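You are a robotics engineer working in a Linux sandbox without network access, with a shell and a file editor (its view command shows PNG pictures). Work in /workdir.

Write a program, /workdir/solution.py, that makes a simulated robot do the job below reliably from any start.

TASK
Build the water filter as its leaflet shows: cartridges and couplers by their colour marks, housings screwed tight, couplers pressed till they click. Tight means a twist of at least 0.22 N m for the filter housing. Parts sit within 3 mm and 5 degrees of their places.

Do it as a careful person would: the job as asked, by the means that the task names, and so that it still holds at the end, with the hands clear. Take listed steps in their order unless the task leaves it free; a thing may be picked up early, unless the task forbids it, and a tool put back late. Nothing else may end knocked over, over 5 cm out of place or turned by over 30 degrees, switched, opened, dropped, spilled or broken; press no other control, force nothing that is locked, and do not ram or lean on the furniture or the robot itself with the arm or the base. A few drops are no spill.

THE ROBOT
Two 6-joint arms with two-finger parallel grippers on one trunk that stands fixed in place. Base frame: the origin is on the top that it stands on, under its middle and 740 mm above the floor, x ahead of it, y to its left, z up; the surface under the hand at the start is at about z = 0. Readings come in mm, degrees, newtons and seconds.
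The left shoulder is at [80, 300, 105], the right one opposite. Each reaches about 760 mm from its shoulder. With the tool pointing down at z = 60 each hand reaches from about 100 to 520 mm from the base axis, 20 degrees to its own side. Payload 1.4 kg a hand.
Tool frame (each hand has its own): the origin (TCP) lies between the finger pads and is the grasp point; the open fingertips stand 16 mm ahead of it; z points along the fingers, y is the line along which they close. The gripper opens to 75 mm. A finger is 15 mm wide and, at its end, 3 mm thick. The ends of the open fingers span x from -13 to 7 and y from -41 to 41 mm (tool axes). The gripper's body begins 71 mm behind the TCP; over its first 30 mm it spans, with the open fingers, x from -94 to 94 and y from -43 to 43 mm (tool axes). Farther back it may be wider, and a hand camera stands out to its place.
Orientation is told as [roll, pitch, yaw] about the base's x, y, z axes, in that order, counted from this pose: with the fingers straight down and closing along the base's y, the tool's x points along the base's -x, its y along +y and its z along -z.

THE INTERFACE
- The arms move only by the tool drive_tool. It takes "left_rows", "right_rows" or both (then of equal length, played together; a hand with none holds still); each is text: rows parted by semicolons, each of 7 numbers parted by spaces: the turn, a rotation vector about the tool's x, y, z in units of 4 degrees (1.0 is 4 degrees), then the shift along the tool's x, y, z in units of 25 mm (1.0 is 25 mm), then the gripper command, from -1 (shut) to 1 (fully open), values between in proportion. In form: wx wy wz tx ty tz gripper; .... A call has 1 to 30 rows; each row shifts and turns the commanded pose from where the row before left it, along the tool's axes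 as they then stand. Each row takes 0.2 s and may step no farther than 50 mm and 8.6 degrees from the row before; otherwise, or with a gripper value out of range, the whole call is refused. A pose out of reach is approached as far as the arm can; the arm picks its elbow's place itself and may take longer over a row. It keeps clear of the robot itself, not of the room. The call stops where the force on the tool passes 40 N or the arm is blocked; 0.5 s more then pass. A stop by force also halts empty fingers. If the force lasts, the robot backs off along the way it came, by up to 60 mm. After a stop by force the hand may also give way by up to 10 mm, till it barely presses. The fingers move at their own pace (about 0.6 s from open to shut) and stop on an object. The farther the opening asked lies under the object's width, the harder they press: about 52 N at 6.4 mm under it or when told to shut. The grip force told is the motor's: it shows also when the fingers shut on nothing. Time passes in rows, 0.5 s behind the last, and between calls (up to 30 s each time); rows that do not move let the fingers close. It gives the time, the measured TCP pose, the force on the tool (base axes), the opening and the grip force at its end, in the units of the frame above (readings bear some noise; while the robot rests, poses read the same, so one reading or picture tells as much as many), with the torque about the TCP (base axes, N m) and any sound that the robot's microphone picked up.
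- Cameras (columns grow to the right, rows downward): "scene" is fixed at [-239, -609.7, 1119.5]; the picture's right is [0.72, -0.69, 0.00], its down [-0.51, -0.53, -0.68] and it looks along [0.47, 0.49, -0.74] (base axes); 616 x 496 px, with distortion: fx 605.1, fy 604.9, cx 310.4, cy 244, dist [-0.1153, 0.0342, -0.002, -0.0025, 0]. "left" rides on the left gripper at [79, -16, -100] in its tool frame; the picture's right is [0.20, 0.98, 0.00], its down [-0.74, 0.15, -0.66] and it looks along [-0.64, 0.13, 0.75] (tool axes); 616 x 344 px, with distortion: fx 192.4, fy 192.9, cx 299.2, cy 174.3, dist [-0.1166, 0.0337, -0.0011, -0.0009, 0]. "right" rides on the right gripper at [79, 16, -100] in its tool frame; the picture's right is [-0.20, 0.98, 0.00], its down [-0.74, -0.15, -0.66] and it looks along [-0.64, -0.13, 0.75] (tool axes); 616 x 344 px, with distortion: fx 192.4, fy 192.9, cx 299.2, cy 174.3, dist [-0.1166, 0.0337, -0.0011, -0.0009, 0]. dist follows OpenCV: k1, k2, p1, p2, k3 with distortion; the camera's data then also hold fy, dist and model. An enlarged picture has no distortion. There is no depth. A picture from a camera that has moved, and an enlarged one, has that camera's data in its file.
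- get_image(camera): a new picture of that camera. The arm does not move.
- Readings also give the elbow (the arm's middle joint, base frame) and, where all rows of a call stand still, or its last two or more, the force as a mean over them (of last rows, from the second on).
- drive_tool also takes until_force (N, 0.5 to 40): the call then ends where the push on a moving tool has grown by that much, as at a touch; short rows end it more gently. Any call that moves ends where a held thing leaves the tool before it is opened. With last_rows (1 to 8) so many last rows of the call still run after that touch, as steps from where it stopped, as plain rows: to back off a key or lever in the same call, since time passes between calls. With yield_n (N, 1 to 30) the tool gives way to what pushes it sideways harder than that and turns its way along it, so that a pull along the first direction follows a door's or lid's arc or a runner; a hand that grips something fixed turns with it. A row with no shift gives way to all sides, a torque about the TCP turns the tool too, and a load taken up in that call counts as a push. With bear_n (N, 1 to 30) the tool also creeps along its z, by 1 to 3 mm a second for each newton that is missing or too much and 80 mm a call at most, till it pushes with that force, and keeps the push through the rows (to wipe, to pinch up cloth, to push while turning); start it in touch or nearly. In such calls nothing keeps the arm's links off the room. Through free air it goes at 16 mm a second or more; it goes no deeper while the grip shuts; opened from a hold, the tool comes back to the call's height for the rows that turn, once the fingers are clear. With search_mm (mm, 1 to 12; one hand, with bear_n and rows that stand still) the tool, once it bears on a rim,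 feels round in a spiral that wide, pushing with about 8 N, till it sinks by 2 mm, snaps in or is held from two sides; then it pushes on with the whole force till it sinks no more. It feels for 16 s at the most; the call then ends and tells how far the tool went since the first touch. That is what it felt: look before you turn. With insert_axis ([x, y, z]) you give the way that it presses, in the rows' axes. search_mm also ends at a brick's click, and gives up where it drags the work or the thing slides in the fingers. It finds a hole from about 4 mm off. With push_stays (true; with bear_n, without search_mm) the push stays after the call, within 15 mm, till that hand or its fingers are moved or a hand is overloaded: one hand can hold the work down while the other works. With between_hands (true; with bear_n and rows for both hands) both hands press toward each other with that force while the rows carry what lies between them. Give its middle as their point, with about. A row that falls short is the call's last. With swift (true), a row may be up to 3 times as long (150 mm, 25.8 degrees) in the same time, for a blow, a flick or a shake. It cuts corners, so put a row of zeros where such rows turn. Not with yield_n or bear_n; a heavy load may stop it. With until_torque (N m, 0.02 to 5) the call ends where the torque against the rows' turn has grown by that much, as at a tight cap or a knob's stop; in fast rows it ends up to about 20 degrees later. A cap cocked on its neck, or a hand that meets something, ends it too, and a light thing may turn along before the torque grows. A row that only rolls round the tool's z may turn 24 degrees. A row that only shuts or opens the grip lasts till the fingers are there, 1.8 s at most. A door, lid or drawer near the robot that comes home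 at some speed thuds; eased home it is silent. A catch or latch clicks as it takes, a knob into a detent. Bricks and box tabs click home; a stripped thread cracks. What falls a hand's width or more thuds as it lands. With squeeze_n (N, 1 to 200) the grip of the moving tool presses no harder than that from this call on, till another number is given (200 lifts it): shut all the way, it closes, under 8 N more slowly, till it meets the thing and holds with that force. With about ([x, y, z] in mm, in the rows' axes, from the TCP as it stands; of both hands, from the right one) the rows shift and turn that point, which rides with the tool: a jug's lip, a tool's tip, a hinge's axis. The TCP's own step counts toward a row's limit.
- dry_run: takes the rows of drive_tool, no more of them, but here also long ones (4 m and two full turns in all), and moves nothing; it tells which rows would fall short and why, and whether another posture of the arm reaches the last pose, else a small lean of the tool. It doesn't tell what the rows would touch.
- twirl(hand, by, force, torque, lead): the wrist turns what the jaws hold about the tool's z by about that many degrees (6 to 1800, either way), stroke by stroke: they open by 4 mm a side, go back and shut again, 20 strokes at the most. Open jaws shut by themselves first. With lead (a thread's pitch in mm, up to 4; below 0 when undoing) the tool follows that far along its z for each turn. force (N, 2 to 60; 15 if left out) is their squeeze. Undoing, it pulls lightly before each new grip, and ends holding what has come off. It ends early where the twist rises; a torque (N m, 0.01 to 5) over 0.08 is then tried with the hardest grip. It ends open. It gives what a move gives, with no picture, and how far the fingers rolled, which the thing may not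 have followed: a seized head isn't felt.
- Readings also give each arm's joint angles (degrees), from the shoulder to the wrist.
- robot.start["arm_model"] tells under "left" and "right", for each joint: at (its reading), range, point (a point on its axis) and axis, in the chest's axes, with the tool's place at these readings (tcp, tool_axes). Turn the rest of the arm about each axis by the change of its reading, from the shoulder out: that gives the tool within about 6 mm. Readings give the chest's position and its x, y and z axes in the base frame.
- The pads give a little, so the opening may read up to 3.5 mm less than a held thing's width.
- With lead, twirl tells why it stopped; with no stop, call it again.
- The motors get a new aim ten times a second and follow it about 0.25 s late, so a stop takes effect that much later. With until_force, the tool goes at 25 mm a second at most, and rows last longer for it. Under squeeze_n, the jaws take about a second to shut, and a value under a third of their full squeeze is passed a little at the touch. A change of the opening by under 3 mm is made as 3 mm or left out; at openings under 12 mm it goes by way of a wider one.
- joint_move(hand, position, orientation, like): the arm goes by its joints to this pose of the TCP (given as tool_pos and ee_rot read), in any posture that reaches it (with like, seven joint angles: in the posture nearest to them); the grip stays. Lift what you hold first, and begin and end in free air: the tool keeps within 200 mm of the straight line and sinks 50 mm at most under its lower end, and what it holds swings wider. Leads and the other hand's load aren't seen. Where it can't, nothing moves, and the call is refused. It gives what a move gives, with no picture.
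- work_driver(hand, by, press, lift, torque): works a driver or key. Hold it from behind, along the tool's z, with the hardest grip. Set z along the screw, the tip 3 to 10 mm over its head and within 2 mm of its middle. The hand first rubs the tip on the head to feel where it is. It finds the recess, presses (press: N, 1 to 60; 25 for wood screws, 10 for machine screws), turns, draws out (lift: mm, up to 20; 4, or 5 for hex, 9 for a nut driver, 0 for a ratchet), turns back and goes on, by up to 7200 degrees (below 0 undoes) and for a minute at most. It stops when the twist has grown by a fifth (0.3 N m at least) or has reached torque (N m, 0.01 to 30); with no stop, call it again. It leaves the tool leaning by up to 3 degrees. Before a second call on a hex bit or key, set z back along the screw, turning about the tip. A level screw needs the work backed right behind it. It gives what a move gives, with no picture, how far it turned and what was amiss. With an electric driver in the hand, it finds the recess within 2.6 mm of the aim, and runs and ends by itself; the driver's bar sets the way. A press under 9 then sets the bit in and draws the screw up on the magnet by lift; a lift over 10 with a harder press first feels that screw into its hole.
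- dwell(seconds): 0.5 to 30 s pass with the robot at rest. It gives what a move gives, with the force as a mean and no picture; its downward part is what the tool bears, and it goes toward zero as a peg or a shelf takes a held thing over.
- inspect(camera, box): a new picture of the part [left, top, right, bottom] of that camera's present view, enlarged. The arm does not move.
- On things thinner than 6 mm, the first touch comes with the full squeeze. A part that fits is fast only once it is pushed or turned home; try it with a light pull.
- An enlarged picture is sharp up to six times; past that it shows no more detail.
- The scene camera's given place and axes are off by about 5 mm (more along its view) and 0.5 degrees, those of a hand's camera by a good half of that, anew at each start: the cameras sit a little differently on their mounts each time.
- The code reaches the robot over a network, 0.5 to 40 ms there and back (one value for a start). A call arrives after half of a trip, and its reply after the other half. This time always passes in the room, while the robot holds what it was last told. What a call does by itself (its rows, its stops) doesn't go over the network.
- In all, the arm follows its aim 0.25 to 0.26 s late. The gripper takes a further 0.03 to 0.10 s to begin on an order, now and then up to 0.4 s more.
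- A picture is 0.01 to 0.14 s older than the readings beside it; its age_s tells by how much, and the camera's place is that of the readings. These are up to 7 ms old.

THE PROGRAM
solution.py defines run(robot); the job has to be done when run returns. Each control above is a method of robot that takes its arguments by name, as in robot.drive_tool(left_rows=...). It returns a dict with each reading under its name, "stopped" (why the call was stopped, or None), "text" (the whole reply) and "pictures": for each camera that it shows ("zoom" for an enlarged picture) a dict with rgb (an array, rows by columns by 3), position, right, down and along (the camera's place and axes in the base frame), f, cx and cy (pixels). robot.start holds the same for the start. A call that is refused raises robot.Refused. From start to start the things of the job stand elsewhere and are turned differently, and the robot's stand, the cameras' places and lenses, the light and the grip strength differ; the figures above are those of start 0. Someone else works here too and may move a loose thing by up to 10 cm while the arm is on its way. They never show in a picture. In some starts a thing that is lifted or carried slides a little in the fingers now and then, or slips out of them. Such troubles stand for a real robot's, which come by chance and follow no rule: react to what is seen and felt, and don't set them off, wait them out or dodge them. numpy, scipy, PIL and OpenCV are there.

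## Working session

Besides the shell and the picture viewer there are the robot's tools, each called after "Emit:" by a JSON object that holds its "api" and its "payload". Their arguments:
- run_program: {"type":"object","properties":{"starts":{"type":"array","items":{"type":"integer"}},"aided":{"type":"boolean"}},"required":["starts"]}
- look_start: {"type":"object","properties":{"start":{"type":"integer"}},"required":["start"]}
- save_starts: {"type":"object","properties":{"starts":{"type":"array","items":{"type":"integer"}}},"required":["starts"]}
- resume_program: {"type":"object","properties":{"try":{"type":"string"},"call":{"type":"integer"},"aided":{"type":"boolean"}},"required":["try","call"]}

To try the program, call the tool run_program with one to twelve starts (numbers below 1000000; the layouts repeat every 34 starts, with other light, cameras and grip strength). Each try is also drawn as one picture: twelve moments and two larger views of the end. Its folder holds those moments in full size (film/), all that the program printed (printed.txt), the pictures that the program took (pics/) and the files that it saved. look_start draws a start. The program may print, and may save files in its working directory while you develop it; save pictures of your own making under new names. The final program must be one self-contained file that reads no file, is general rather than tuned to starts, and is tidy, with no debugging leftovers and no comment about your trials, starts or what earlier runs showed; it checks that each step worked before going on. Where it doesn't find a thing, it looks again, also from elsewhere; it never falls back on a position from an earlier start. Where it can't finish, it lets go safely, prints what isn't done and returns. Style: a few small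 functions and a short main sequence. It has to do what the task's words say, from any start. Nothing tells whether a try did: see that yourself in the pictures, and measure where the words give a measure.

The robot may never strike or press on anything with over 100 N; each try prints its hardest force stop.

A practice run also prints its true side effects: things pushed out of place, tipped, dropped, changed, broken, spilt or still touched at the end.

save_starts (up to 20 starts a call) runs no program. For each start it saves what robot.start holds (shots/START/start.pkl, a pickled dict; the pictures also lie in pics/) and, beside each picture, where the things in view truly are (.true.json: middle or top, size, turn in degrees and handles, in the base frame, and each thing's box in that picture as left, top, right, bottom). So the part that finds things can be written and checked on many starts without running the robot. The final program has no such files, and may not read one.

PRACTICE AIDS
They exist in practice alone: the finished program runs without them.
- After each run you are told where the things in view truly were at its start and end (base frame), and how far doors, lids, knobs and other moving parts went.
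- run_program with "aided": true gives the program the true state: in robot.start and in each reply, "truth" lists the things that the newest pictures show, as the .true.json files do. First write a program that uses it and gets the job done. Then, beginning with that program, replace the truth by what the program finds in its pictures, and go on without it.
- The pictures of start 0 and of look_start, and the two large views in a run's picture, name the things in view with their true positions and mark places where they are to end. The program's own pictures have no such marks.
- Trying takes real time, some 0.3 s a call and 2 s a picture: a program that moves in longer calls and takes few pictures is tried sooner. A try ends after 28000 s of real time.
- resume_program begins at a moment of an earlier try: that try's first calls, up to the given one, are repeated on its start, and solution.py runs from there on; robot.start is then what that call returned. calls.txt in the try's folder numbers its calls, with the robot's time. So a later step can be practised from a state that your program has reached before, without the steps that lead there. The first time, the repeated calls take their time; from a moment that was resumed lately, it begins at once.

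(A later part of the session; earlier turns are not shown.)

```bash
cd /workdir && cat src/6_*.py src/7_*.py
```

```text
# ---------------------------------------------------------------- planning

# Where a part is gripped: how high on its axis, how far aside, its width there, how far ahead of the TCP; a cost.
GRIPS = {'ring': [(1.5, aside, 4, pad, cost) for aside in (26.75, -26.75) for pad, cost in ((12, 0), (14.5, 1.5))],
         'cartridge': [(82, 0, 37, 3, 0), (58, 0, 37, 3, 0.3)],
         'housing': [(119, 0, 37, 8, 0.6), (93, 0, 57, 3, 0), (66, 0, 57, 3, 0.2)],
         'coupler': [(45, 0, 11, 10, 0), (14, 0, 25, 8, 0.3)]}
RISE = {'ring': 25, 'cartridge': 40, 'housing': 115, 'coupler': 40}       # clears what it is put over
SPINS = hinge(2, np.arange(0, 360, 15))
Move = collections.namedtuple('Move', 'cost part arm grasp start ends seating')


class Grasp:
    """A way of holding a part: the tool's pose in the part's axes, up to a spin about its axis."""

    def __init__(self, height, aside, width, pad, cost, tilt, opening=None):
        self.T = shift(0, aside, height) @ turn(y=-tilt) @ DOWN @ shift(1, 0, -pad)
        self.aside, self.width, self.cost, self.tilt = aside, width, cost, tilt
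        self.dip = around((0, aside, 0), turn(x=8 * np.sign(aside)))        # a ring goes on with its far side first
        self.opening = opening or (14 if aside else min(width + 24, OPEN))


def grasps_of(part, arm):
    """The grasps in which only the pads touch the part."""
    tilts = range(-20, 41, 10) if part.kind == 'ring' else range(-90, 91, 10)
    model, found = part.at(np.eye(4)), []
    for grasp in (Grasp(*grip, tilt) for grip in GRIPS[part.kind] for tilt in tilts):
        balls = moved(grasp.T, np.vstack([finger_balls(grasp.width + 7), arm.palm]))
        if grasp.aside or (model.distance(balls[:, :3]) > balls[:, 3]).all():
            found.append(grasp)
    return found


def blindness(arm, part, grasp):
    """A cost for how badly the hand's camera sees the lower end of a part that is held so."""
    eye = grasp.T @ arm.mount
    _, down, along = apply(inv(eye), (0, 0, -10))
    end_on = np.clip((part.radius + 45 - abs(eye[0, 3])) / 10, 0, 5) * (part.kind != 'ring')
    return np.clip((np.degrees(np.arctan2(-down, along)) - 25) / 4, 0, 6) + end_on + abs(grasp.tilt) / 100


def backed(T, distance):
    """Tool poses drawn back and up, the way in which open fingers leave a part."""
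    way = (0, 0, 1) - T[..., :3, 1] * T[..., 2:3, 1] - 0.7 * T[..., :3, 2]
    T = T.copy()
    T[..., :3, 3] += distance * unit(way)
    return T


def raised(T, height):
    return shift(z=height) @ T


def rate(bench, arm, part, grasps, poses, seating=False):
    """The cost of each grasp on the part in each pose; infinite where it cannot be done."""
    tools = poses[:, None] @ np.array([grasp.dip @ grasp.T if seating else grasp.T for grasp in grasps])
    q = arm.solve(np.array([tools, backed(tools, 25), backed(tools, 60), raised(tools, RISE[part.kind] if seating else 40)]))
    room, costs = leeway(q).min(0), np.full(tools.shape[:2], np.inf)
    possible = (room > 3) & (tools[..., 2, 2] < 0.1) & (abs(tools[..., 2, 1]) < 0.55)
    for opening in {grasp.opening for grasp in grasps}:
        chosen = possible & [grasp.opening == opening for grasp in grasps]
        if chosen.any():
            balls = arm.balls(q[:3, chosen], opening)
            balls[1:, ..., 3] += 2
            gaps = bench.clearance(None, balls, part, limit=25).min(0)
            costs[chosen] = np.where(gaps > -2, 4 * np.exp(-gaps.clip(-2) / 4), np.inf)
    return costs + 3 * np.exp(-room / 5) + 2 * abs(tools[..., 2, 1]) + [grasp.cost for grasp in grasps]


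def free_spots(bench, part):
    """Level places with room around them, well apart."""
    points = np.mgrid[170:520:15, -380:480:15, 0:1].reshape(3, -1).T.astype(float)
    on_board = np.array([bench.board.distance(points + (*way[:2], 8)) < 0 for way in (part.radius + 12) * circle(8)])
    points[:, 2] = BOARD_TOP * on_board[0]
    room = np.min([thing.distance(points + (0, 0, 3)) for thing in bench.things(part, bench.board)], axis=0)
    room = np.where(on_board.all(0) == on_board.any(0), room.clip(None, 80), 0) - abs(points[:, 1] - 30) / 30
    spots = []
    while len(spots) < 12 and room.max() > part.radius + 8:
        spots.append(points[room.argmax()])
        room[norm(points - spots[-1], axis=1) < 75] = 0
    return spots


def resting_states(bench, part):
    """Ways to put a part down for a new grip, each as its possible poses."""
    states = []
    for x, y, floor in free_spots(bench, part):
        states.append(standing(part, x, y, floor).T @ SPINS[::2])
        for laid in (lying(part, x, y, floor, angle) for angle in range(0, 360, 45) if part.kind != 'ring'):
            axis = apply(laid.T, np.linspace((0, 0, 0), (0, 0, part.length), 6))
            level = all(bench.floor(point) == floor for point in axis)
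            if level and min(t.distance(axis).min() for t in bench.things(part, bench.board)) > part.radius + 10:
                states.append(laid.T[None])
    return states


def plan(bench, part, seat, chance):
    """The next move of a part toward its seat; chance is how much the choice may stray from the best."""
    grasps = grasps_of(part, bench.arms[0])
    flips = [np.eye(4), shift(z=part.length) @ turn(y=180)][:1 + (part.kind == 'cartridge' and not part.upright)]
    starts, ends = np.vstack([part.T @ flip @ SPINS for flip in flips]), seat @ SPINS

    def table(poses, seating=False):
        costs = np.stack([rate(bench, arm, part, grasps, poses, seating) for arm in bench.arms], 1)
        return costs + chance * bench.random.random(costs.shape[1:])

    picks = table(starts) + [[0.3 * arm.parked] for arm in bench.arms]
    puts = table(ends, True) + [blindness(bench.arms[0], part, grasp) for grasp in grasps]
    onward, targets = puts.min(0), [(ends, puts)]
    if (picks.min(0) + onward).min() > 6 and (states := resting_states(bench, part)):
        tables = np.split(table(np.vstack(states)), np.cumsum([len(state) for state in states])[:-1])
        best = np.array([t.min(0) for t in tables])
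        for _ in range(2):
            values = (best + onward).min((1, 2)) + 3
            onward = np.minimum(onward, (best + values[:, None, None]).min(0))
        targets += [(state, t + value) for state, t, value in zip(states, tables, values)]
    totals = picks.min(0) + onward
    a, g = np.unravel_index(totals.argmin(), totals.shape)
    poses, _ = min(targets, key=lambda target: target[1][:, a, g].min())
    return Move(totals.min(), part, bench.arms[a], grasps[g], starts[picks[:, a, g].argmin()], poses, poses is ends)


def best_pose(bench, arm, grasp, poses, seating=False):
    """The best of some poses for the held part, as it really sits in the hand."""
    grasp.T = inv(arm.hold)
    costs = rate(bench, arm, arm.held, [grasp], poses, seating)
    if not np.isfinite(costs.min()):
        raise Trouble(f'the {arm.held.name} cannot be put there as it is held')
    return poses[costs.argmin()]


def plan_strokes(bench, housing):
    """An arm and a grasp for a housing's knob, the housing's pose at a stroke's start, and the stroke's angle."""
    grasps, options = [Grasp(120, 0, 37, 6, tilt / 100, tilt, 56) for tilt in (30, 40, 50)], []
    for arm in bench.arms:
        costs = rate(bench, arm, housing, grasps, housing.T @ SPINS)
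        for count in (4, 6, 7):
            worst = np.max([np.roll(costs, k, axis=0) for k in range(count + 1)], axis=0)
            spin, g = np.unravel_index(worst.argmin(), worst.shape)
            options.append((worst.min() - 0.4 * count + 0.3 * arm.parked, arm, grasps[g], housing.T @ SPINS[spin], 15 * count))
    return cheapest(options, f'no way to turn the {housing.name}')[1:]


def plan_press(bench, coupler):
    """An arm, a grasp and the coupler's pose for a push that runs nearly through the wrist."""
    grasps, poses, options = [Grasp(45, 0, 11, 9, 0, tilt) for tilt in range(0, 41, 5)], coupler.T @ SPINS, []
    for arm in bench.arms:
        for (i, g), cost in np.ndenumerate(rate(bench, arm, coupler, grasps, poses)):
            if np.isfinite(cost):
                strain = 5 * norm(arm.yielding(arm.solve(poses[i] @ grasps[g].T))[3:])
                options.append((cost + strain + 0.3 * arm.parked, arm, grasps[g], poses[i]))
    return cheapest(options, f'no way to press the {coupler.name}')[1:]


def cheapest(options, complaint):
    best = min(options, key=lambda option: option[0], default=[np.inf])
    if not np.isfinite(best[0]):
        raise Trouble(complaint)
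    return best


# ------------------------------------------------------- taking and putting

SQUEEZE = {'ring': 10, 'cartridge': 25, 'housing': 30, 'coupler': 40}
# Heights above the base: at which a part meets what it goes over, at which it is let go, at which it then rests.
MOUTH = {'ring': 14.5, 'cartridge': 19, 'housing': 12, 'coupler': 23}
LET_GO = {'ring': 14.5, 'cartridge': 0, 'housing': 9, 'coupler': 5}
REST = {'ring': 0, 'cartridge': 0, 'housing': 9, 'coupler': 5}
PITCH, SCREWED = 3, 3           # the housing's thread, and its height when tight
TIGHT = 0.42                    # N m over what free turning reads; 0.22 are asked for


def see_base(bench, view):
    """The base's pose as a hand's camera sees it, which holds for that hand's posture."""
    others = bench.things(bench.base, bench.board, bench.fittings, *bench.seated())
    spread = (8, 8, 5, 1, 1, 2)
    base, _ = search(view, [bench.assembly()], 12, others, spread=spread)
    base, score = max((fit(view, base.at(base.T @ shift(x)), spread, others, (4, 3, 2, 2)) for x in (-3.5, 0, 3.5)),
                      key=lambda found: found[1])
    if score < FAINT:
        raise Trouble('the base is no longer in its place')
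    move = gap(bench.base.T, base.T)
    bench.move_base(around(bench.base.T[:3, 3], twist(move * (1, 1, 0, 0, 0, 1))) @ bench.base.T)
    return base.T


def see_held(arm, view=None):
    """Measures how the held part sits between the fingers; it may have slid."""
    view = (view or arm.look(apply(arm.T @ arm.hold, arm.held.points), 15)).within(arm.T)
    part, spread = arm.held.at(arm.hold), (5, 1.5, 5, 3, 8, 1.5)
    coarse, _ = fit(view.shrunk(view.scale(part.centre) / 0.6), part, spread, (), (12, 9, 7, 5, 3))
    slid, kept = fit(view, coarse, spread, (), (6, 4, 3, 2, 2)), fit(view, part, [1] * 6, (), (4, 3, 2, 2))
    found, score = slid if slid[1] > kept[1] + 0.05 else kept
    if score < FAINT:
        raise Trouble(f'the {part.name} is not seen in the hand')
    arm.hold = aligned(found.T, arm.hold)
    return found, score


def approach(bench, arm, part, grasp, where):
    """Brings the open fingers around a part that should be in the pose where."""
    bench.make_way(arm)
    part.T, arm.width = where, grasp.opening
    bench.travel(arm, arm.solve(backed(where @ grasp.T, 60)))
    for distance, least in ((20, LIKELY), (0, FAINT)):
        if not bench.confirm(part, arm, least):
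            raise Trouble(f'the {part.name} is no longer in its place')
        if norm(part.centre - part.at(where).centre) > 18 or lean(part.T, where) > 12:
            raise Trouble(f'the {part.name} lies elsewhere')
        arm.settle(backed(part.T @ grasp.T, distance), 1.5 + distance / 10, tries=4)


def pick(bench, arm, part, grasp, where):
    approach(bench, arm, part, grasp, where)
    arm.grip(0, SQUEEZE[part.kind])
    arm.held, arm.hold = part, inv(arm.T) @ part.T
    arm.withdraw(raised(arm.T, max(40, RISE[part.kind] * (bench.floor(part.centre) == BASE_TOP))))
    see_held(arm)


def let_go(arm, opening):
    """Opens the fingers and draws them back."""
    if arm.held:
        arm.held.T, arm.held = arm.T @ arm.hold, None
    arm.grip(opening)
    arm.withdraw(backed(arm.T, 60))


def put_down(bench, arm, grasp, poses):
    """Puts the held part on the table, in one of some poses."""
    part, where = arm.held, best_pose(bench, arm, grasp, poses)
    bench.travel(arm, arm.solve(raised(where, 40) @ inv(arm.hold)))
    see_held(arm)
    arm.settle(raised(where, 14) @ inv(arm.hold), 2.5, tries=3)
    arm.glide(raised(where, -8) @ inv(arm.hold), 4)
    arm.relax()
    let_go(arm, grasp.opening)
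    bench.confirm(part, arm)


def align(bench, arm, goal, height, within=0.8):
    """Brings the held part to a height above a pose that is told in the base's axes; gives the base's pose."""
    for _ in range(4):
        view = arm.look(np.vstack([apply(arm.T @ arm.hold, arm.held.points), apply(bench.base.T, goal[:3, 3])]), 60)
        see_held(arm, view)
        view.screens.append(arm.held.at(arm.T @ arm.hold))
        base = see_base(bench, view)
        if arm.settle(arm.above(base @ goal @ inv(arm.hold), height), within, arm.hold[:3, 3], 5) < 1.6 * within:
            break
    return base


def hook_on(bench, arm, grasp, goal):
    """Lowers a ring's far side beside the neck and pulls it close, so that the ring can drop home."""
    out = np.array([0, -2 * np.sign(grasp.aside), 0])
    base = align(bench, arm, goal @ shift(*out) @ grasp.dip, 9)
    arm.check(arm.dip(9.5))
    arm.settle(shift(*(base @ goal)[:3, :3] @ (-1.4 * out)) @ arm.T, 1.2, tries=2)


def slip_on(bench, arm, goal):
    """Lowers the held part over its spigot, neck or nipple till it rests."""
    kind = arm.held.kind
    if kind == 'housing':
        base = align(bench, arm, raised(goal, 88), 8, 2)
        arm.check(arm.glide(base @ raised(goal, 12) @ inv(arm.hold), 6))
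    for _ in range(3):
        base = align(bench, arm, raised(goal, MOUTH[kind] - LET_GO[kind]), 7)
        arm.check(arm.dip(11))
        for height in np.linspace(MOUTH[kind] - LET_GO[kind] - 4, -8, 4)[1:]:
            arm.check(arm.glide(base @ raised(goal, height) @ inv(arm.hold), 4, give=12))
        arm.relax()
        if (inv(base @ goal) @ arm.T @ arm.hold)[2, 3] < 6:
            return
        arm.withdraw(raised(arm.T, 10))
    raise Trouble(f'the {arm.held.name} does not go on')


def sits(bench, part, seat, arm=None):
    """Looks whether a part rests in a seat, and notes its pose."""
    part.seat = None
    there = part.at(bench.base.T @ seat)
    view = bench.look(there.cloud, 60 if arm else 20, arm)
    there.T = (see_base(bench, view) if arm else bench.base.T) @ seat
    askew = [there.T @ spin @ shift(0, 3, 6) @ turn(x=-13) for spin in SPINS[::3]] if part.kind == 'ring' else []
    found, score = max((search(view, [part.at(T)], 8, bench.things(part)) for T in (there.T, *askew)),
                       key=lambda fitted: fitted[1])
    off = gap(there.T, found.T)
    part.T = found.T if score > LIKELY else None
    if score > LIKELY and norm(off[:2]) < 3.5 and abs(off[2]) < 4.5 and lean(there.T, found.T) < 5:
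        part.seat, part.T = seat, bench.base.T @ seat
    return part.seat is not None


def carry(bench, move, seat):
    """Makes a move: to the seat, or to the table for a new grip."""
    _, part, arm, grasp, start, ends, seating = move
    pick(bench, arm, part, grasp, start)
    if not seating:
        return put_down(bench, arm, grasp, ends)
    goal = inv(bench.base.T) @ best_pose(bench, arm, grasp, ends, True)
    bench.travel(arm, arm.solve(raised(bench.base.T @ goal @ grasp.dip, RISE[part.kind]) @ inv(arm.hold)))
    if part.kind == 'ring':
        hook_on(bench, arm, grasp, goal)
    else:
        slip_on(bench, arm, goal)
    let_go(arm, grasp.opening)
    if not sits(bench, part, seat, arm):
        raise Trouble(f'the {part.name} does not sit right')


def screw(bench, housing):
    """Turns a housing down, stroke by stroke, till it takes the twist."""
    arm, grasp, start, span = plan_strokes(bench, housing)
    approach(bench, arm, housing, grasp, start)
    start, turned, free, firm = housing.T, 0, [], False

    def path(angles):
        poses = start @ shift(z=-min(turned / 360 * PITCH, REST['housing'] - SCREWED)) @ hinge(2, -angles) @ grasp.T
        q = arm.solve(poses)
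        return arm.solve(poses, np.sign(q[-1] - arm.q))

    for _ in range(int(1000 / span) + 3):
        arm.grip(0, 45 if firm else 25)
        if arm.opening < 30:
            raise Trouble('the fingers missed the knob')
        if firm:
            for angle in range(2, 32, 2):
                arm.check(arm.follow(path(np.full(3, angle)), give=15))
                if arm.felt('ft_torque')[2] > np.median(free or 0.2) + TIGHT:
                    arm.relax()
                    housing.seat = shift(housing.seat[0, 3], 0, SCREWED)
                    return let_go(arm, grasp.opening) or turned
            firm = False
        else:
            stopped = arm.follow(path(np.arange(5, span + 1, 5)), give=15, until_torque=0.3)
            firm = bool(stopped) or arm.felt('ft_torque')[2] > np.median(free or 0.2) + 0.2
            free += [] if firm else [arm.felt('ft_torque')[2]]
        angle = -heading(inv(start) @ arm.T @ inv(grasp.T))
        turned += angle
        arm.relax()
        arm.grip(grasp.opening)
        arm.check(arm.follow(path(np.linspace(angle, 0, int(abs(angle) / 7) + 3)[1:])))
        arm.resync()
        arm.settle(arm.pose(path(np.zeros(1))[0]), 2, tries=3)
    raise Trouble('the housing does not get tight')


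def press(bench, coupler):
    """Pushes a coupler down, harder and harder, till it clicks."""
    arm, grasp, where = plan_press(bench, coupler)
    approach(bench, arm, coupler, grasp, where)
    arm.grip(0, 50)
    q, clicks = arm.q, arm.clicks
    for force in range(9, 49, 3):
        stopped = arm.send([q - force * arm.yielding(q)] * 3, give=30)
        if arm.clicks > clicks or stopped or arm.felt('force')[2] > 37:
            break
    arm.relax()
    let_go(arm, grasp.opening)
    if arm.clicks == clicks:
        raise Trouble(f'the {coupler.name} did not click')
```

```bash
cd /workdir && cat src/8_*.py dev/hook.py tools/build.sh
```

```text
# ------------------------------------------------------------------ the job

def free_hand(bench, arm):
    """Puts down what a hand holds, and takes it out of the way."""
    if arm.parked:
        return
    arm.relax()
    if part := arm.held:
        with contextlib.suppress(Trouble):
            height = (arm.T @ arm.hold)[2, 3] - BASE_TOP - LET_GO[part.kind]
            arm.withdraw(raised(arm.T, np.clip(RISE[part.kind] - height, 10, 120)))
            if arm.opening > 1.5:
                grasp = Grasp(0, 0, arm.opening, 0, 0, 0)
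                put_down(bench, arm, grasp, np.vstack(resting_states(bench, part)))
        if arm.held:
            let_go(arm, min(arm.opening + 24, OPEN))
            part.T = None
    elif bench.clearance(arm, arm.balls(arm.q[None], arm.opening))[0] < 25:
        let_go(arm, max(arm.width, min(arm.opening + 16, OPEN)))
    bench.park(arm)


def persist(bench, step, *arguments, tries=5):
    """Tries a step till it works; after a setback the hands are freed and the base is looked for anew."""
    for setbacks in range(tries):
        try:
            if setbacks:
                for arm in bench.arms:
                    free_hand(bench, arm)
                bench.find_base()
            return step(bench, *arguments, setbacks)
        except (Trouble, bench.robot.Refused) as trouble:
            last = trouble
    raise Trouble(last)


def look_round(bench, _):
    bench.find_board()
    bench.find_base()
    for ring, x in zip(bench.parts, RESTS):
        ring.T = bench.board.T @ shift(x, -105, 21)
        bench.confirm(ring, least=SURE)
    bench.survey([])


def calibrate(bench, arm, _):
    before = bench.base.T
    bench.calibrate(arm)
    bench.find_base()
    if norm(gap(before, bench.base.T)) > 5:
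        raise Trouble('the base was moved')


def install(bench, name, x, setbacks):
    """Gets a part of that name into its place along the base."""
    parts = [part for part in bench.parts if part.name == name]
    kind = parts[0].kind
    seat = shift(x, 0, REST[kind])
    for part in parts if setbacks else ():
        if part.T is None or norm((part.T - bench.base.T @ seat)[:2, 3]) < 20:
            sits(bench, part, seat)
    for _ in range(4):
        if part := next((p for p in parts if p.seat is not None and p.seat[0, 3] == x), None):
            return {'housing': screw, 'coupler': press}[kind](bench, part) if kind in ('housing', 'coupler') else None
        bench.refresh()
        if bench.missing():
            bench.survey(bench.missing() if name in [part.name for part in bench.missing()] else [])
        moves = [plan(bench, part, bench.base.T @ shift(x, 0, LET_GO[kind]), setbacks)
                 for part in parts if part.seat is None and part.T is not None]
        carry(bench, cheapest(moves, f'no {name} can be found and brought to its place'), seat)
    raise Trouble(f'the {name} could not be gripped so that it goes on')


def steps(bench):
    """The leaflet's steps, as a part's name and its place along the base."""
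    colours = max(itertools.permutations(range(3)), key=lambda order: bench.marks[range(3), order].sum())
    return ([('black ring', x) for x in NECKS] + [(f'{CARTRIDGES[c]} cartridge', x) for c, x in zip(colours, NECKS)]
            + [('white housing', x) for x in NECKS] + [(f'{colour} coupler', x) for colour, x in NIPPLES.items()])


def run(robot):
    bench, done = Bench(robot), 0
    try:
        for arm in bench.arms:
            arm.rise()
        persist(bench, look_round)
        for arm in bench.arms:
            persist(bench, calibrate, arm)
        for name, x in steps(bench):
            persist(bench, install, name, x)
            done += 1
    except (Trouble, robot.Refused) as trouble:
        print(f'Stopped: {trouble}. Not done:', ', '.join(name for name, _ in steps(bench)[done:]))
    for arm in bench.arms:
        with contextlib.suppress(Trouble, robot.Refused):
            free_hand(bench, arm)




# ------------------------------------------------------------ dev only
import pickle, time, traceback, os, functools
np.set_printoptions(precision=2, suppress=True, linewidth=170)
_n, _print, BENCH, QUIET, VERBOSE = [0], print, [], [], False
def print(*a, **k):
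    with open('log.txt', 'a') as f: _print(*a, file=f)
def clock(): return max(a.reply['clock'] for a in BENCH[0].arms) if BENCH else 0
def draw(view, things, others=(), txt=''):
    im = np.ascontiguousarray(np.clip(view.rgb, 0, 255).astype('u1'))
    for t in things:
        p, u, n, c, _ = outline(view, t, [*others, *view.screens])
        if len(u) == 0: continue
        d, w = match_edges(view, u, n, c, 2)
        for a, b, e in zip(u, w, d): cv2.circle(im, (int(a[0] + .5), int(a[1] + .5)), 1, (0, 255, 0) if b > .3 and abs(e) < 1.5 else (255, 0, 255), -1)
    _n[0] += 1
    cv2.putText(im, f'{_n[0]} {txt}', (4, 20), 0, .6, (255, 255, 0), 2)
    cv2.imwrite(f'f{_n[0]:03d}.jpg', im[..., ::-1], [1, 80])
def plain(t):
    if isinstance(t.solids[0], Balls): return ('balls', np.c_[t.solids[0].centres, t.solids[0].radii], t.T)
    if t.name == 'fingers': return ('fingers', 2 * abs(t.points[:, 1]).min() - .4, t.T)
    if t.name == 'base': return ('base', [(p.name, p.seat) for p in BENCH[0].seated()] if len(t.solids) > 14 else [], t.T)
    return (t.name, None, t.T)
def dump(kind, view, thing, others):
    jpg = cv2.imencode('.jpg', np.clip(view.rgb / 1.3, 0, 255).astype('u1'), [1, 93])[1]
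    pickle.dump(dict(kind=kind, jpg=jpg, f=view.f, middle=view.middle, T=view.T, screens=[plain(t) for t in view.screens],
                     thing=plain(thing), others=[plain(t) for t in others]), open(f'v{_n[0] + 1:03d}.pkl', 'wb'))
_search = search
def search(view, guesses, reach, others=(), tries=4, spread=None):
    t, s = _search(view, guesses, reach, others, tries, spread)
    if tries != 3 and not QUIET:
        dump('search', view, guesses[0], others); draw(view, [t], others, f'{t.name} {s:.2f}')
        print(f'  f{_n[0]} {t.name} n{len(guesses)} s{s:.2f} at', t.centre.round(1), 'moved', (t.centre - guesses[0].centre).round(1), 'lean %.1f' % lean(t.T, np.eye(4)))
    return t, s
_note = Arm.note
def note(self, reply):
    new = reply is not getattr(self, 'reply', None); _note(self, reply)
    if new and reply is not self.robot.start and (reply['stopped'] or 'short' in reply['text'] or 'heard' in reply['text']):
        extra = ' | '.join(l for l in reply['text'].splitlines() if not l.startswith(('left_', 'right_', 'chest', 'clock', 'left joints', 'right joints')))
        print('   !', self.name, reply['clock'], 'aim-q', self.aim - self.q, 'F', reply[self.name + '_force'], extra[:300])
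Arm.note = note
_jump = Arm.jump
def jump(self, q):
    try: _jump(self, q)
    except self.robot.Refused as e: print('   ! refused', self.name, str(e)[:150]); raise
Arm.jump = jump
def save(b, name):
    st = dict(arms=[(a.errors, a.lens, a.aim, a.width, a.lag, a.mount, a.camera.lens, a.camera.gain, a.hold, b.parts.index(a.held) if a.held else None) for a in b.arms],
              scene=(b.scene.T, b.scene.fix, b.scene.gain, b.scene.lens), T=[t.T for t in (b.base, b.board, b.fittings, b.leaflet, *b.parts)],
              seat=[p.seat for p in b.parts], clock=clock(), marks=b.marks, parked=[a.parked for a in b.arms], random=b.random)
    slim = lambda lens: {**lens, 'rgb': np.zeros(lens['rgb'].shape, 'u1')[:1, :1], 'shape': lens['rgb'].shape}
    st['arms'] = [(*s[:6], slim(s[6]), *s[7:]) for s in st['arms']]; st['scene'] = (*st['scene'][:3], slim(st['scene'][3]))
    pickle.dump(st, open(name + '.pkl', 'wb'))
def load(robot, path):
    st = pickle.load(open(path, 'rb'))
    fat = lambda lens: {**lens, 'rgb': np.zeros(lens['shape'], 'u1')} if 'shape' in lens else lens
    robot.start['pictures'] = dict(scene=fat(st['scene'][3]), left=fat(st['arms'][0][6]), right=fat(st['arms'][1][6]))
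    b = Bench(robot)
    for a, s, parked in zip(b.arms, st['arms'], st['parked']):
        a.errors, a.lens, a.aim, a.width, a.lag, a.mount, a.camera.lens, a.camera.gain, a.hold, held = s
        a.camera.lens = fat(a.camera.lens); a.held = None if held is None else b.parts[held]; a.note(robot.start); a.parked = parked
    b.scene.T, b.scene.fix, b.scene.gain, _ = st['scene']; b.marks, b.random = st['marks'], st['random']
    for t, T in zip((b.base, b.board, b.fittings, b.leaflet, *b.parts), st['T']): t.T = T
    for p, s in zip(b.parts, st['seat']): p.seat = s
    return b
_init = Bench.__init__
def init(self, robot): _init(self, robot); BENCH[:] = [self]
Bench.__init__ = init
_see_held = see_held
def see_held(arm, view=None):
    view = view or arm.look(apply(arm.T @ arm.hold, arm.held.points), 15); h = arm.hold; dump('held', view.within(arm.T), arm.held.at(h), [])
    try: t, s = _see_held(arm, view)
    except Trouble: draw(view.within(arm.T), [arm.held.at(h)], (), 'held lost'); print(f'  f{_n[0]} held lost, opening', arm.opening); raise
    draw(view.within(arm.T), [t], (), f'held {t.name} {s:.2f}')
    print(f'  f{_n[0]} held {t.name} s{s:.2f} change', gap(h, arm.hold).round(1), 'opening', arm.opening)
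    return t, s
_see_base = see_base
def see_base(b, view):
    others = b.things(b.base, b.board, b.fittings, *b.seated()); A = b.assembly(); dump('base', view, A, others); QUIET.append(1); T0 = b.base.T
    try: T = _see_base(b, view)
    except Trouble: draw(view, [A], others, 'base lost'); print(f'  f{_n[0]} base lost'); raise
    finally: QUIET.pop()
    s = fit(view, A.at(T), [1e-3] * 6, others, (2,))[1]
    draw(view, [A.at(T)], others, 'base %.2f' % s); print(f'  f{_n[0]} base s{s:.2f} change', gap(T0, T).round(1))
    return T
def snap(b, points, margin, txt='', arm=None):
    v = b.look(np.atleast_2d(points), margin, arm); draw(v, [], (), txt); print(f'  f{_n[0]} snap', txt)
def state(arm, txt=''):
    r, h = arm.reply, arm.name
    print(f"   {txt} t={r['clock']} p", arm.T[:3, 3].round(1), 'F', r[h + '_force'], 'M', r[h + '_ft_torque'], 'open', r[h + '_opening'], r[h + '_grasp_force'], 'lead', arm.aim - arm.q)
_settle, _nudge = Arm.settle, Arm.nudge
def nudge(self, step):
    q = self.q; _nudge(self, step); self.tries += 1
    if VERBOSE: print('       nudge', step, 'did', self.q - q)
def settle(self, T, within=0.8, point=(0, 0, 0), tries=8):
    self.tries = 0; s = _settle(self, T, within, point, tries); print('     settle %.1f' % s, self.tries, 'miss', gap(T @ shift(*point), self.T @ shift(*point)).round(1)); return s
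Arm.settle, Arm.nudge = settle, nudge
_relax = Arm.relax
def relax(self):
    if not hasattr(self, 'tries') or sys._getframe(1).f_code.co_name != 'settle': state(self, 'relax ' + sys._getframe(1).f_code.co_name)
    _relax(self)
import sys
Arm.relax = relax
def truth(b, *names, cam='scene'):
    r = b.robot.get_image(camera=cam)
    for t in r.get('truth', []):
        if any(n in t['name'] for n in names): print('      truth', t['name'], t['centre'], 'yaw', t.get('yaw'), 'tilt', t.get('tilt'), t.get('foot_top_z'))
def logged(f, tell):
    @functools.wraps(f)
    def g(*a, **k):
        print(f'[{clock():.0f}s cpu{time.process_time():.0f}] {f.__name__}', tell(*a, **k))
        try: r = f(*a, **k)
        except Exception as e:
            if not hasattr(e, 'told'):
                e.told = 1; print(f'[{clock():.0f}s] TROUBLE in {f.__name__}: {type(e).__name__} {str(e)[:200]}', '<', ' < '.join(t.name for t in traceback.extract_tb(e.__traceback__)[:0:-1]))
            raise
        if r is not None: print(f'    {f.__name__} ->', r)
        return r
    return g
def tell_install(b, name, x, k):
    _s[0] += 1; save(b, f's{_s[0]:02d}'); return f'{name} x={x} setbacks={k} state s{_s[0]:02d} at {clock()}'
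_s = [0]
install = logged(install, tell_install)
carry = logged(carry, lambda b, m, s: f'{m.part.name} at {m.part.centre.round()} up={m.part.upright} {m.arm.name} h{m.grasp.T[2, 3]:.0f} tilt {m.grasp.tilt} cost {m.cost:.1f} ' + ('seat' if m.seating else f'-> table {m.ends[0][:3, 3].round()} up={m.ends[0][2, 2] > .9}'))
screw, press, free_hand = logged(screw, lambda *a: ''), logged(press, lambda *a: ''), logged(free_hand, lambda b, a: a.name)
look_round, calibrate = logged(look_round, lambda *a: ''), logged(calibrate, lambda b, a, k: a.name)
Bench.survey = logged(Bench.survey, lambda b, w: [p.name for p in b.missing()])
Bench.find_base = logged(Bench.find_base, lambda b: '')
_sits = sits
def sits(b, part, seat, arm=None):
    r = _sits(b, part, seat, arm); print('    sits', part.name, r); return r
_run = run
def run(robot):
    try: _run(robot)
    except Exception: print(traceback.format_exc())
    b = BENCH[0]; print(f'[{clock():.0f}s cpu{time.process_time():.0f}] END', b.marks.round(1).tolist())
    for a in b.arms: print(a.name, a.errors.round(1).tolist(), a.lens[:3, 3])
#!/bin/bash
cd /workdir; cat src/*.py "$@" > solution.py; cat src/*.py > dev/lib.py
```

```bash
cd /workdir && tools/build.sh dev/hook.py && python -c "import solution"
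```

```text
(no output)
```

Emit:
{"api": "run_program", "payload": {"starts": [0,1,2,3,5,6]}}

```text
start 0: the program ran to its end; ended at 1312 s after 783 calls; force stops 0; side effects: none; picture: runs/043_start0/film.png
truly, at the start (base frame, mm): filter base middle [404.0, 110.0, 38.0], turned -90.0 degrees; seal ring middle [274.0, 195.0, 23.0], turned -90.0 degrees; sediment cartridge middle [443.0, 359.0, 57.0], turned -32.0 degrees; seal ring middle [274.0, 110.0, 23.0], turned -90.0 degrees; carbon cartridge middle [521.0, 465.0, 57.0], turned 94.0 degrees; seal ring middle [274.0, 25.0, 23.0], turned -90.0 degrees; resin cartridge middle [248.0, 354.0, 57.0], turned 28.0 degrees; filter housing middle [555.0, -185.0, 35.0], turned 71.0 degrees; filter housing middle [406.0, -246.0, 38.0], turned 65.0 degrees; filter housing middle [319.0, -135.0, 74.0], turned -90.0 degrees; inlet coupler middle [246.0, -72.0, 22.0], turned 65.0 degrees; outlet coupler middle [241.0, 289.0, 22.0], turned 88.0 degrees; water filter board middle [379.0, 110.0, 12.0], turned -90.0 degrees; water filter leaflet middle [649.0, 110.0, 133.0], turned -90.0 degrees; new impeller middle [239.0, -670.0, 13.0], turned -90.0 degrees
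truly, at the end (base frame, mm): filter base middle [404.0, 110.0, 38.0], turned -90.0 degrees; seal ring middle [405.0, 23.0, 43.0], turned 60.0 degrees; sediment cartridge middle [405.0, 195.0, 89.0], turned -62.0 degrees; seal ring middle [404.0, 109.0, 43.0], turned -135.0 degrees; carbon cartridge middle [404.0, 109.0, 89.0], turned 51.0 degrees; seal ring middle [405.0, 195.0, 43.0], turned -121.0 degrees; resin cartridge middle [404.0, 24.0, 89.0], turned -97.0 degrees; filter housing middle [555.0, -185.0, 35.0], turned 72.0 degrees; filter housing middle [404.0, 110.0, 115.0], turned 89.0 degrees; filter housing middle [399.0, -111.0, 38.0], turned -71.0 degrees; inlet coupler middle [249.0, -68.0, 21.0], turned 64.0 degrees; outlet coupler middle [241.0, 293.0, 21.0], turned 93.0 degrees

start 1: the program ran to its end; ended at 1446 s after 844 calls; force stops 0; side effects: none; picture: runs/043_start1/film.png
truly, at the start (base frame, mm): filter base middle [419.0, 5.0, 38.0], turned 89.0 degrees; seal ring middle [265.0, 59.0, 23.0], turned -90.0 degrees; sediment cartridge middle [346.0, 308.0, 57.0], turned -20.0 degrees; seal ring middle [265.0, -26.0, 23.0], turned -90.0 degrees; carbon cartridge middle [435.0, 363.0, 57.0], turned -168.0 degrees; seal ring middle [265.0, -111.0, 23.0], turned -90.0 degrees; resin cartridge middle [309.0, 218.0, 57.0], turned -54.0 degrees; filter housing middle [481.0, -270.0, 74.0], turned -90.0 degrees; filter housing middle [449.0, -357.0, 38.0], turned -174.0 degrees; filter housing middle [295.0, -312.0, 38.0], turned 107.0 degrees; outlet coupler middle [242.0, 175.0, 22.0], turned -35.0 degrees; water filter board middle [370.0, -25.0, 12.0], turned -90.0 degrees; water filter leaflet middle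 [649.0, -40.0, 133.0], turned -90.0 degrees
truly, at the end (base frame, mm): filter base middle [419.0, 5.0, 38.0], turned 89.0 degrees; seal ring middle [422.0, 89.0, 43.0], turned 89.0 degrees; sediment cartridge middle [418.0, -81.0, 89.0], turned -66.0 degrees; seal ring middle [417.0, -80.0, 43.0], turned 135.0 degrees; carbon cartridge middle [419.0, 4.0, 89.0], turned 173.0 degrees; seal ring middle [420.0, 5.0, 43.0], turned 156.0 degrees; resin cartridge middle [422.0, 89.0, 89.0], turned -40.0 degrees; filter housing middle [481.0, -270.0, 74.0], turned -90.0 degrees; filter housing middle [449.0, -357.0, 38.0], turned -90.0 degrees; filter housing middle [296.0, -312.0, 38.0], turned 32.0 degrees; inlet coupler middle [266.0, -196.0, 36.0], turned -90.0 degrees; outlet coupler middle [239.0, 171.0, 21.0], turned -126.0 degrees

start 2: the program ran to its end; ended at 1097 s after 659 calls; force stops 0; side effects: none; picture: runs/043_start2/film.png
truly, at the start (base frame, mm): filter base middle [404.0, 110.0, 38.0], turned -90.0 degrees; seal ring middle [274.0, 195.0, 23.0], turned -90.0 degrees; sediment cartridge middle [347.0, 357.0, 57.0], turned -16.0 degrees; seal ring middle [274.0, 110.0, 23.0], turned -90.0 degrees; carbon cartridge middle [423.0, 432.0, 57.0], turned 21.0 degrees; seal ring middle [274.0, 25.0, 23.0], turned -90.0 degrees; resin cartridge middle [223.0, 386.0, 57.0], turned 98.0 degrees; filter housing middle [486.0, -152.0, 38.0], turned 36.0 degrees; filter housing middle [406.0, -260.0, 38.0], turned 64.0 degrees; filter housing middle [317.0, -156.0, 38.0], turned 100.0 degrees; inlet coupler middle [223.0, -46.0, 21.0], turned -64.0 degrees; outlet coupler middle [191.0, 259.0, 14.0], turned -131.0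 degrees; water filter board middle [379.0, 110.0, 12.0], turned -90.0 degrees; water filter leaflet middle [652.0, 123.0, 133.0], turned -90.0 degrees; new impeller middle [239.0, -670.0, 13.0], turned -90.0 degrees
truly, at the end (base frame, mm): filter base middle [404.0, 110.0, 38.0], turned -90.0 degrees; seal ring middle [405.0, 109.0, 43.0], turned -120.0 degrees; sediment cartridge middle [405.0, 194.0, 89.0], turned -44.0 degrees; seal ring middle [405.0, 25.0, 43.0], turned 81.0 degrees; carbon cartridge middle [404.0, 110.0, 89.0], turned -23.0 degrees; seal ring middle [404.0, 194.0, 43.0], turned 35.0 degrees; resin cartridge middle [404.0, 25.0, 89.0], turned -37.0 degrees; filter housing middle [486.0, -152.0, 38.0], turned 36.0 degrees; filter housing middle [404.0, 110.0, 115.0], turned -162.0 degrees; filter housing middle [317.0, -156.0, 38.0], turned 100.0 degrees; inlet coupler middle [223.0, -46.0, 21.0], turned -64.0 degrees; outlet coupler middle [191.0, 259.0, 14.0], turned -131.0 degrees

start 3: the program ran to its end; ended at 845 s after 532 calls; force stops 0; side effects: none; picture: runs/043_start3/film.png
truly, at the start (base frame, mm): filter base middle [404.0, 10.0, 38.0], turned -90.0 degrees; seal ring middle [274.0, 95.0, 23.0], turned -90.0 degrees; sediment cartridge middle [359.0, 323.0, 57.0], turned -74.0 degrees; seal ring middle [274.0, 10.0, 23.0], turned -90.0 degrees; carbon cartridge middle [469.0, 375.0, 57.0], turned 55.0 degrees; seal ring middle [274.0, -75.0, 23.0], turned -90.0 degrees; resin cartridge middle [177.0, 208.0, 48.0], turned -174.0 degrees; filter housing middle [462.0, -257.0, 38.0], turned 85.0 degrees; filter housing middle [372.0, -357.0, 38.0], turned 68.0 degrees; filter housing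 middle [292.0, -197.0, 38.0], turned -14.0 degrees; inlet coupler middle [194.0, -185.0, 14.0], turned -113.0 degrees; outlet coupler middle [192.0, 143.0, 14.0], turned 170.0 degrees; water filter board middle [379.0, 10.0, 12.0], turned -90.0 degrees; water filter leaflet middle [651.0, -26.0, 133.0], turned -90.0 degrees
truly, at the end (base frame, mm): filter base middle [404.0, 10.0, 38.0], turned -90.0 degrees; seal ring middle [405.0, 95.0, 43.0], turned 89.0 degrees; sediment cartridge middle [359.0, 323.0, 57.0], turned -74.0 degrees; seal ring middle [274.0, 10.0, 23.0], turned -89.0 degrees; carbon cartridge middle [469.0, 375.0, 57.0], turned 55.0 degrees; seal ring middle [405.0, 11.0, 43.0], turned 119.0 degrees; resin cartridge middle [177.0, 208.0, 48.0], turned -174.0 degrees; filter housing middle [450.0, -207.0, 38.0], turned 104.0 degrees; filter housing middle [398.0, -313.0, 38.0], turned 60.0 degrees; filter housing middle [295.0, -197.0, 38.0], turned -3.0 degrees; inlet coupler middle [194.0, -185.0, 14.0], turned -113.0 degrees; outlet coupler middle [192.0, 143.0, 14.0], turned 161.0 degrees

start 5: the program ran to its end; ended at 1234 s after 738 calls; force stops 0; side effects: none; picture: runs/043_start5/film.png
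truly, at the start (base frame, mm): filter base middle [394.0, 0.0, 38.0], turned -89.0 degrees; seal ring middle [263.0, 83.0, 23.0], turned -89.0 degrees; sediment cartridge middle [409.0, 289.0, 57.0], turned 151.0 degrees; seal ring middle [264.0, -2.0, 23.0], turned -89.0 degrees; carbon cartridge middle [488.0, 360.0, 57.0], turned -172.0 degrees; seal ring middle [266.0, -87.0, 23.0], turned -89.0 degrees; resin cartridge middle [254.0, 229.0, 57.0], turned -3.0 degrees; filter housing middle [507.0, -294.0, 37.0], turned 71.0 degrees; filter housing middle [398.0, -354.0, 38.0], turned 112.0 degrees; filter housing middle [298.0, -298.0, 38.0], turned -31.0 degrees; inlet coupler middle [167.0, -200.0, 12.0], turned 153.0 degrees; outlet coupler middle [220.0, 134.0, 21.0], turned -106.0 degrees; water filter board middle [369.0, 0.0, 12.0], turned -89.0 degrees; water filter leaflet middle [651.0, -8.0, 133.0], turned -91.0 degrees
truly, at the end (base frame, mm): filter base middle [394.0, 0.0, 38.0], turned -89.0 degrees; seal ring middle [394.0, 85.0, 43.0], turned -133.0 degrees; sediment cartridge middle [393.0, 86.0, 89.0], turned 123.0 degrees; seal ring middle [396.0, 1.0, 43.0], turned -29.0 degrees; carbon cartridge middle [394.0, 0.0, 89.0], turned 145.0 degrees; seal ring middle [397.0, -85.0, 43.0], turned -45.0 degrees; resin cartridge middle [397.0, -85.0, 89.0], turned 2.0 degrees; filter housing middle [507.0, -294.0, 37.0], turned 71.0 degrees; filter housing middle [398.0, -354.0, 38.0], turned 112.0 degrees; filter housing middle [332.0, -266.0, 74.0], turned -164.0 degrees; inlet coupler middle [167.0, -200.0, 12.0], turned 153.0 degrees; outlet coupler middle [220.0, 134.0, 21.0], turned -106.0 degrees

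start 6: the program ran to its end; ended at 69 s after 38 calls; force stops 0; side effects: none; picture: runs/043_start6/film.png
truly, at the start (base frame, mm): filter base middle [354.0, 60.0, 38.0], turned -90.0 degrees; seal ring middle [224.0, 145.0, 23.0], turned -90.0 degrees; sediment cartridge middle [343.0, 345.0, 57.0], turned -138.0 degrees; seal ring middle [224.0, 60.0, 23.0], turned -90.0 degrees; carbon cartridge middle [427.0, 393.0, 57.0], turned -147.0 degrees; seal ring middle [224.0, -25.0, 23.0], turned -90.0 degrees; resin cartridge middle [236.0, 288.0, 57.0], turned 75.0 degrees; filter housing middle [398.0, -165.0, 38.0], turned 72.0 degrees; filter housing middle [345.0, -325.0, 37.0], turned 8.0 degrees; filter housing middle [237.0, -239.0, 38.0], turned -147.0 degrees; inlet coupler middle [215.0, -150.0, 21.0], turned 45.0 degrees; outlet coupler middle [141.0, 267.0, 14.0], turned 125.0 degrees; water filter board middle [329.0, 60.0, 12.0], turned -90.0 degrees; water filter leaflet middle [599.0, 60.0, 133.0], turned -90.0 degrees
truly, at the end (base frame, mm): filter base middle [354.0, 60.0, 38.0], turned -90.0 degrees; seal ring middle [224.0, 145.0, 23.0], turned -90.0 degrees; sediment cartridge middle [343.0, 345.0, 57.0], turned -138.0 degrees; seal ring middle [224.0, 60.0, 23.0], turned -90.0 degrees; carbon cartridge middle [427.0, 393.0, 57.0], turned -147.0 degrees; seal ring middle [224.0, -25.0, 23.0], turned -90.0 degrees; resin cartridge middle [236.0, 288.0, 57.0], turned 75.0 degrees; filter housing middle [398.0, -165.0, 38.0], turned 72.0 degrees; filter housing middle [345.0, -325.0, 37.0], turned 8.0 degrees; filter housing middle [237.0, -239.0, 38.0], turned -147.0 degrees; inlet coupler middle [215.0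, -150.0, 21.0], turned 45.0 degrees; outlet coupler middle [141.0, 267.0, 14.0], turned 125.0 degrees
```

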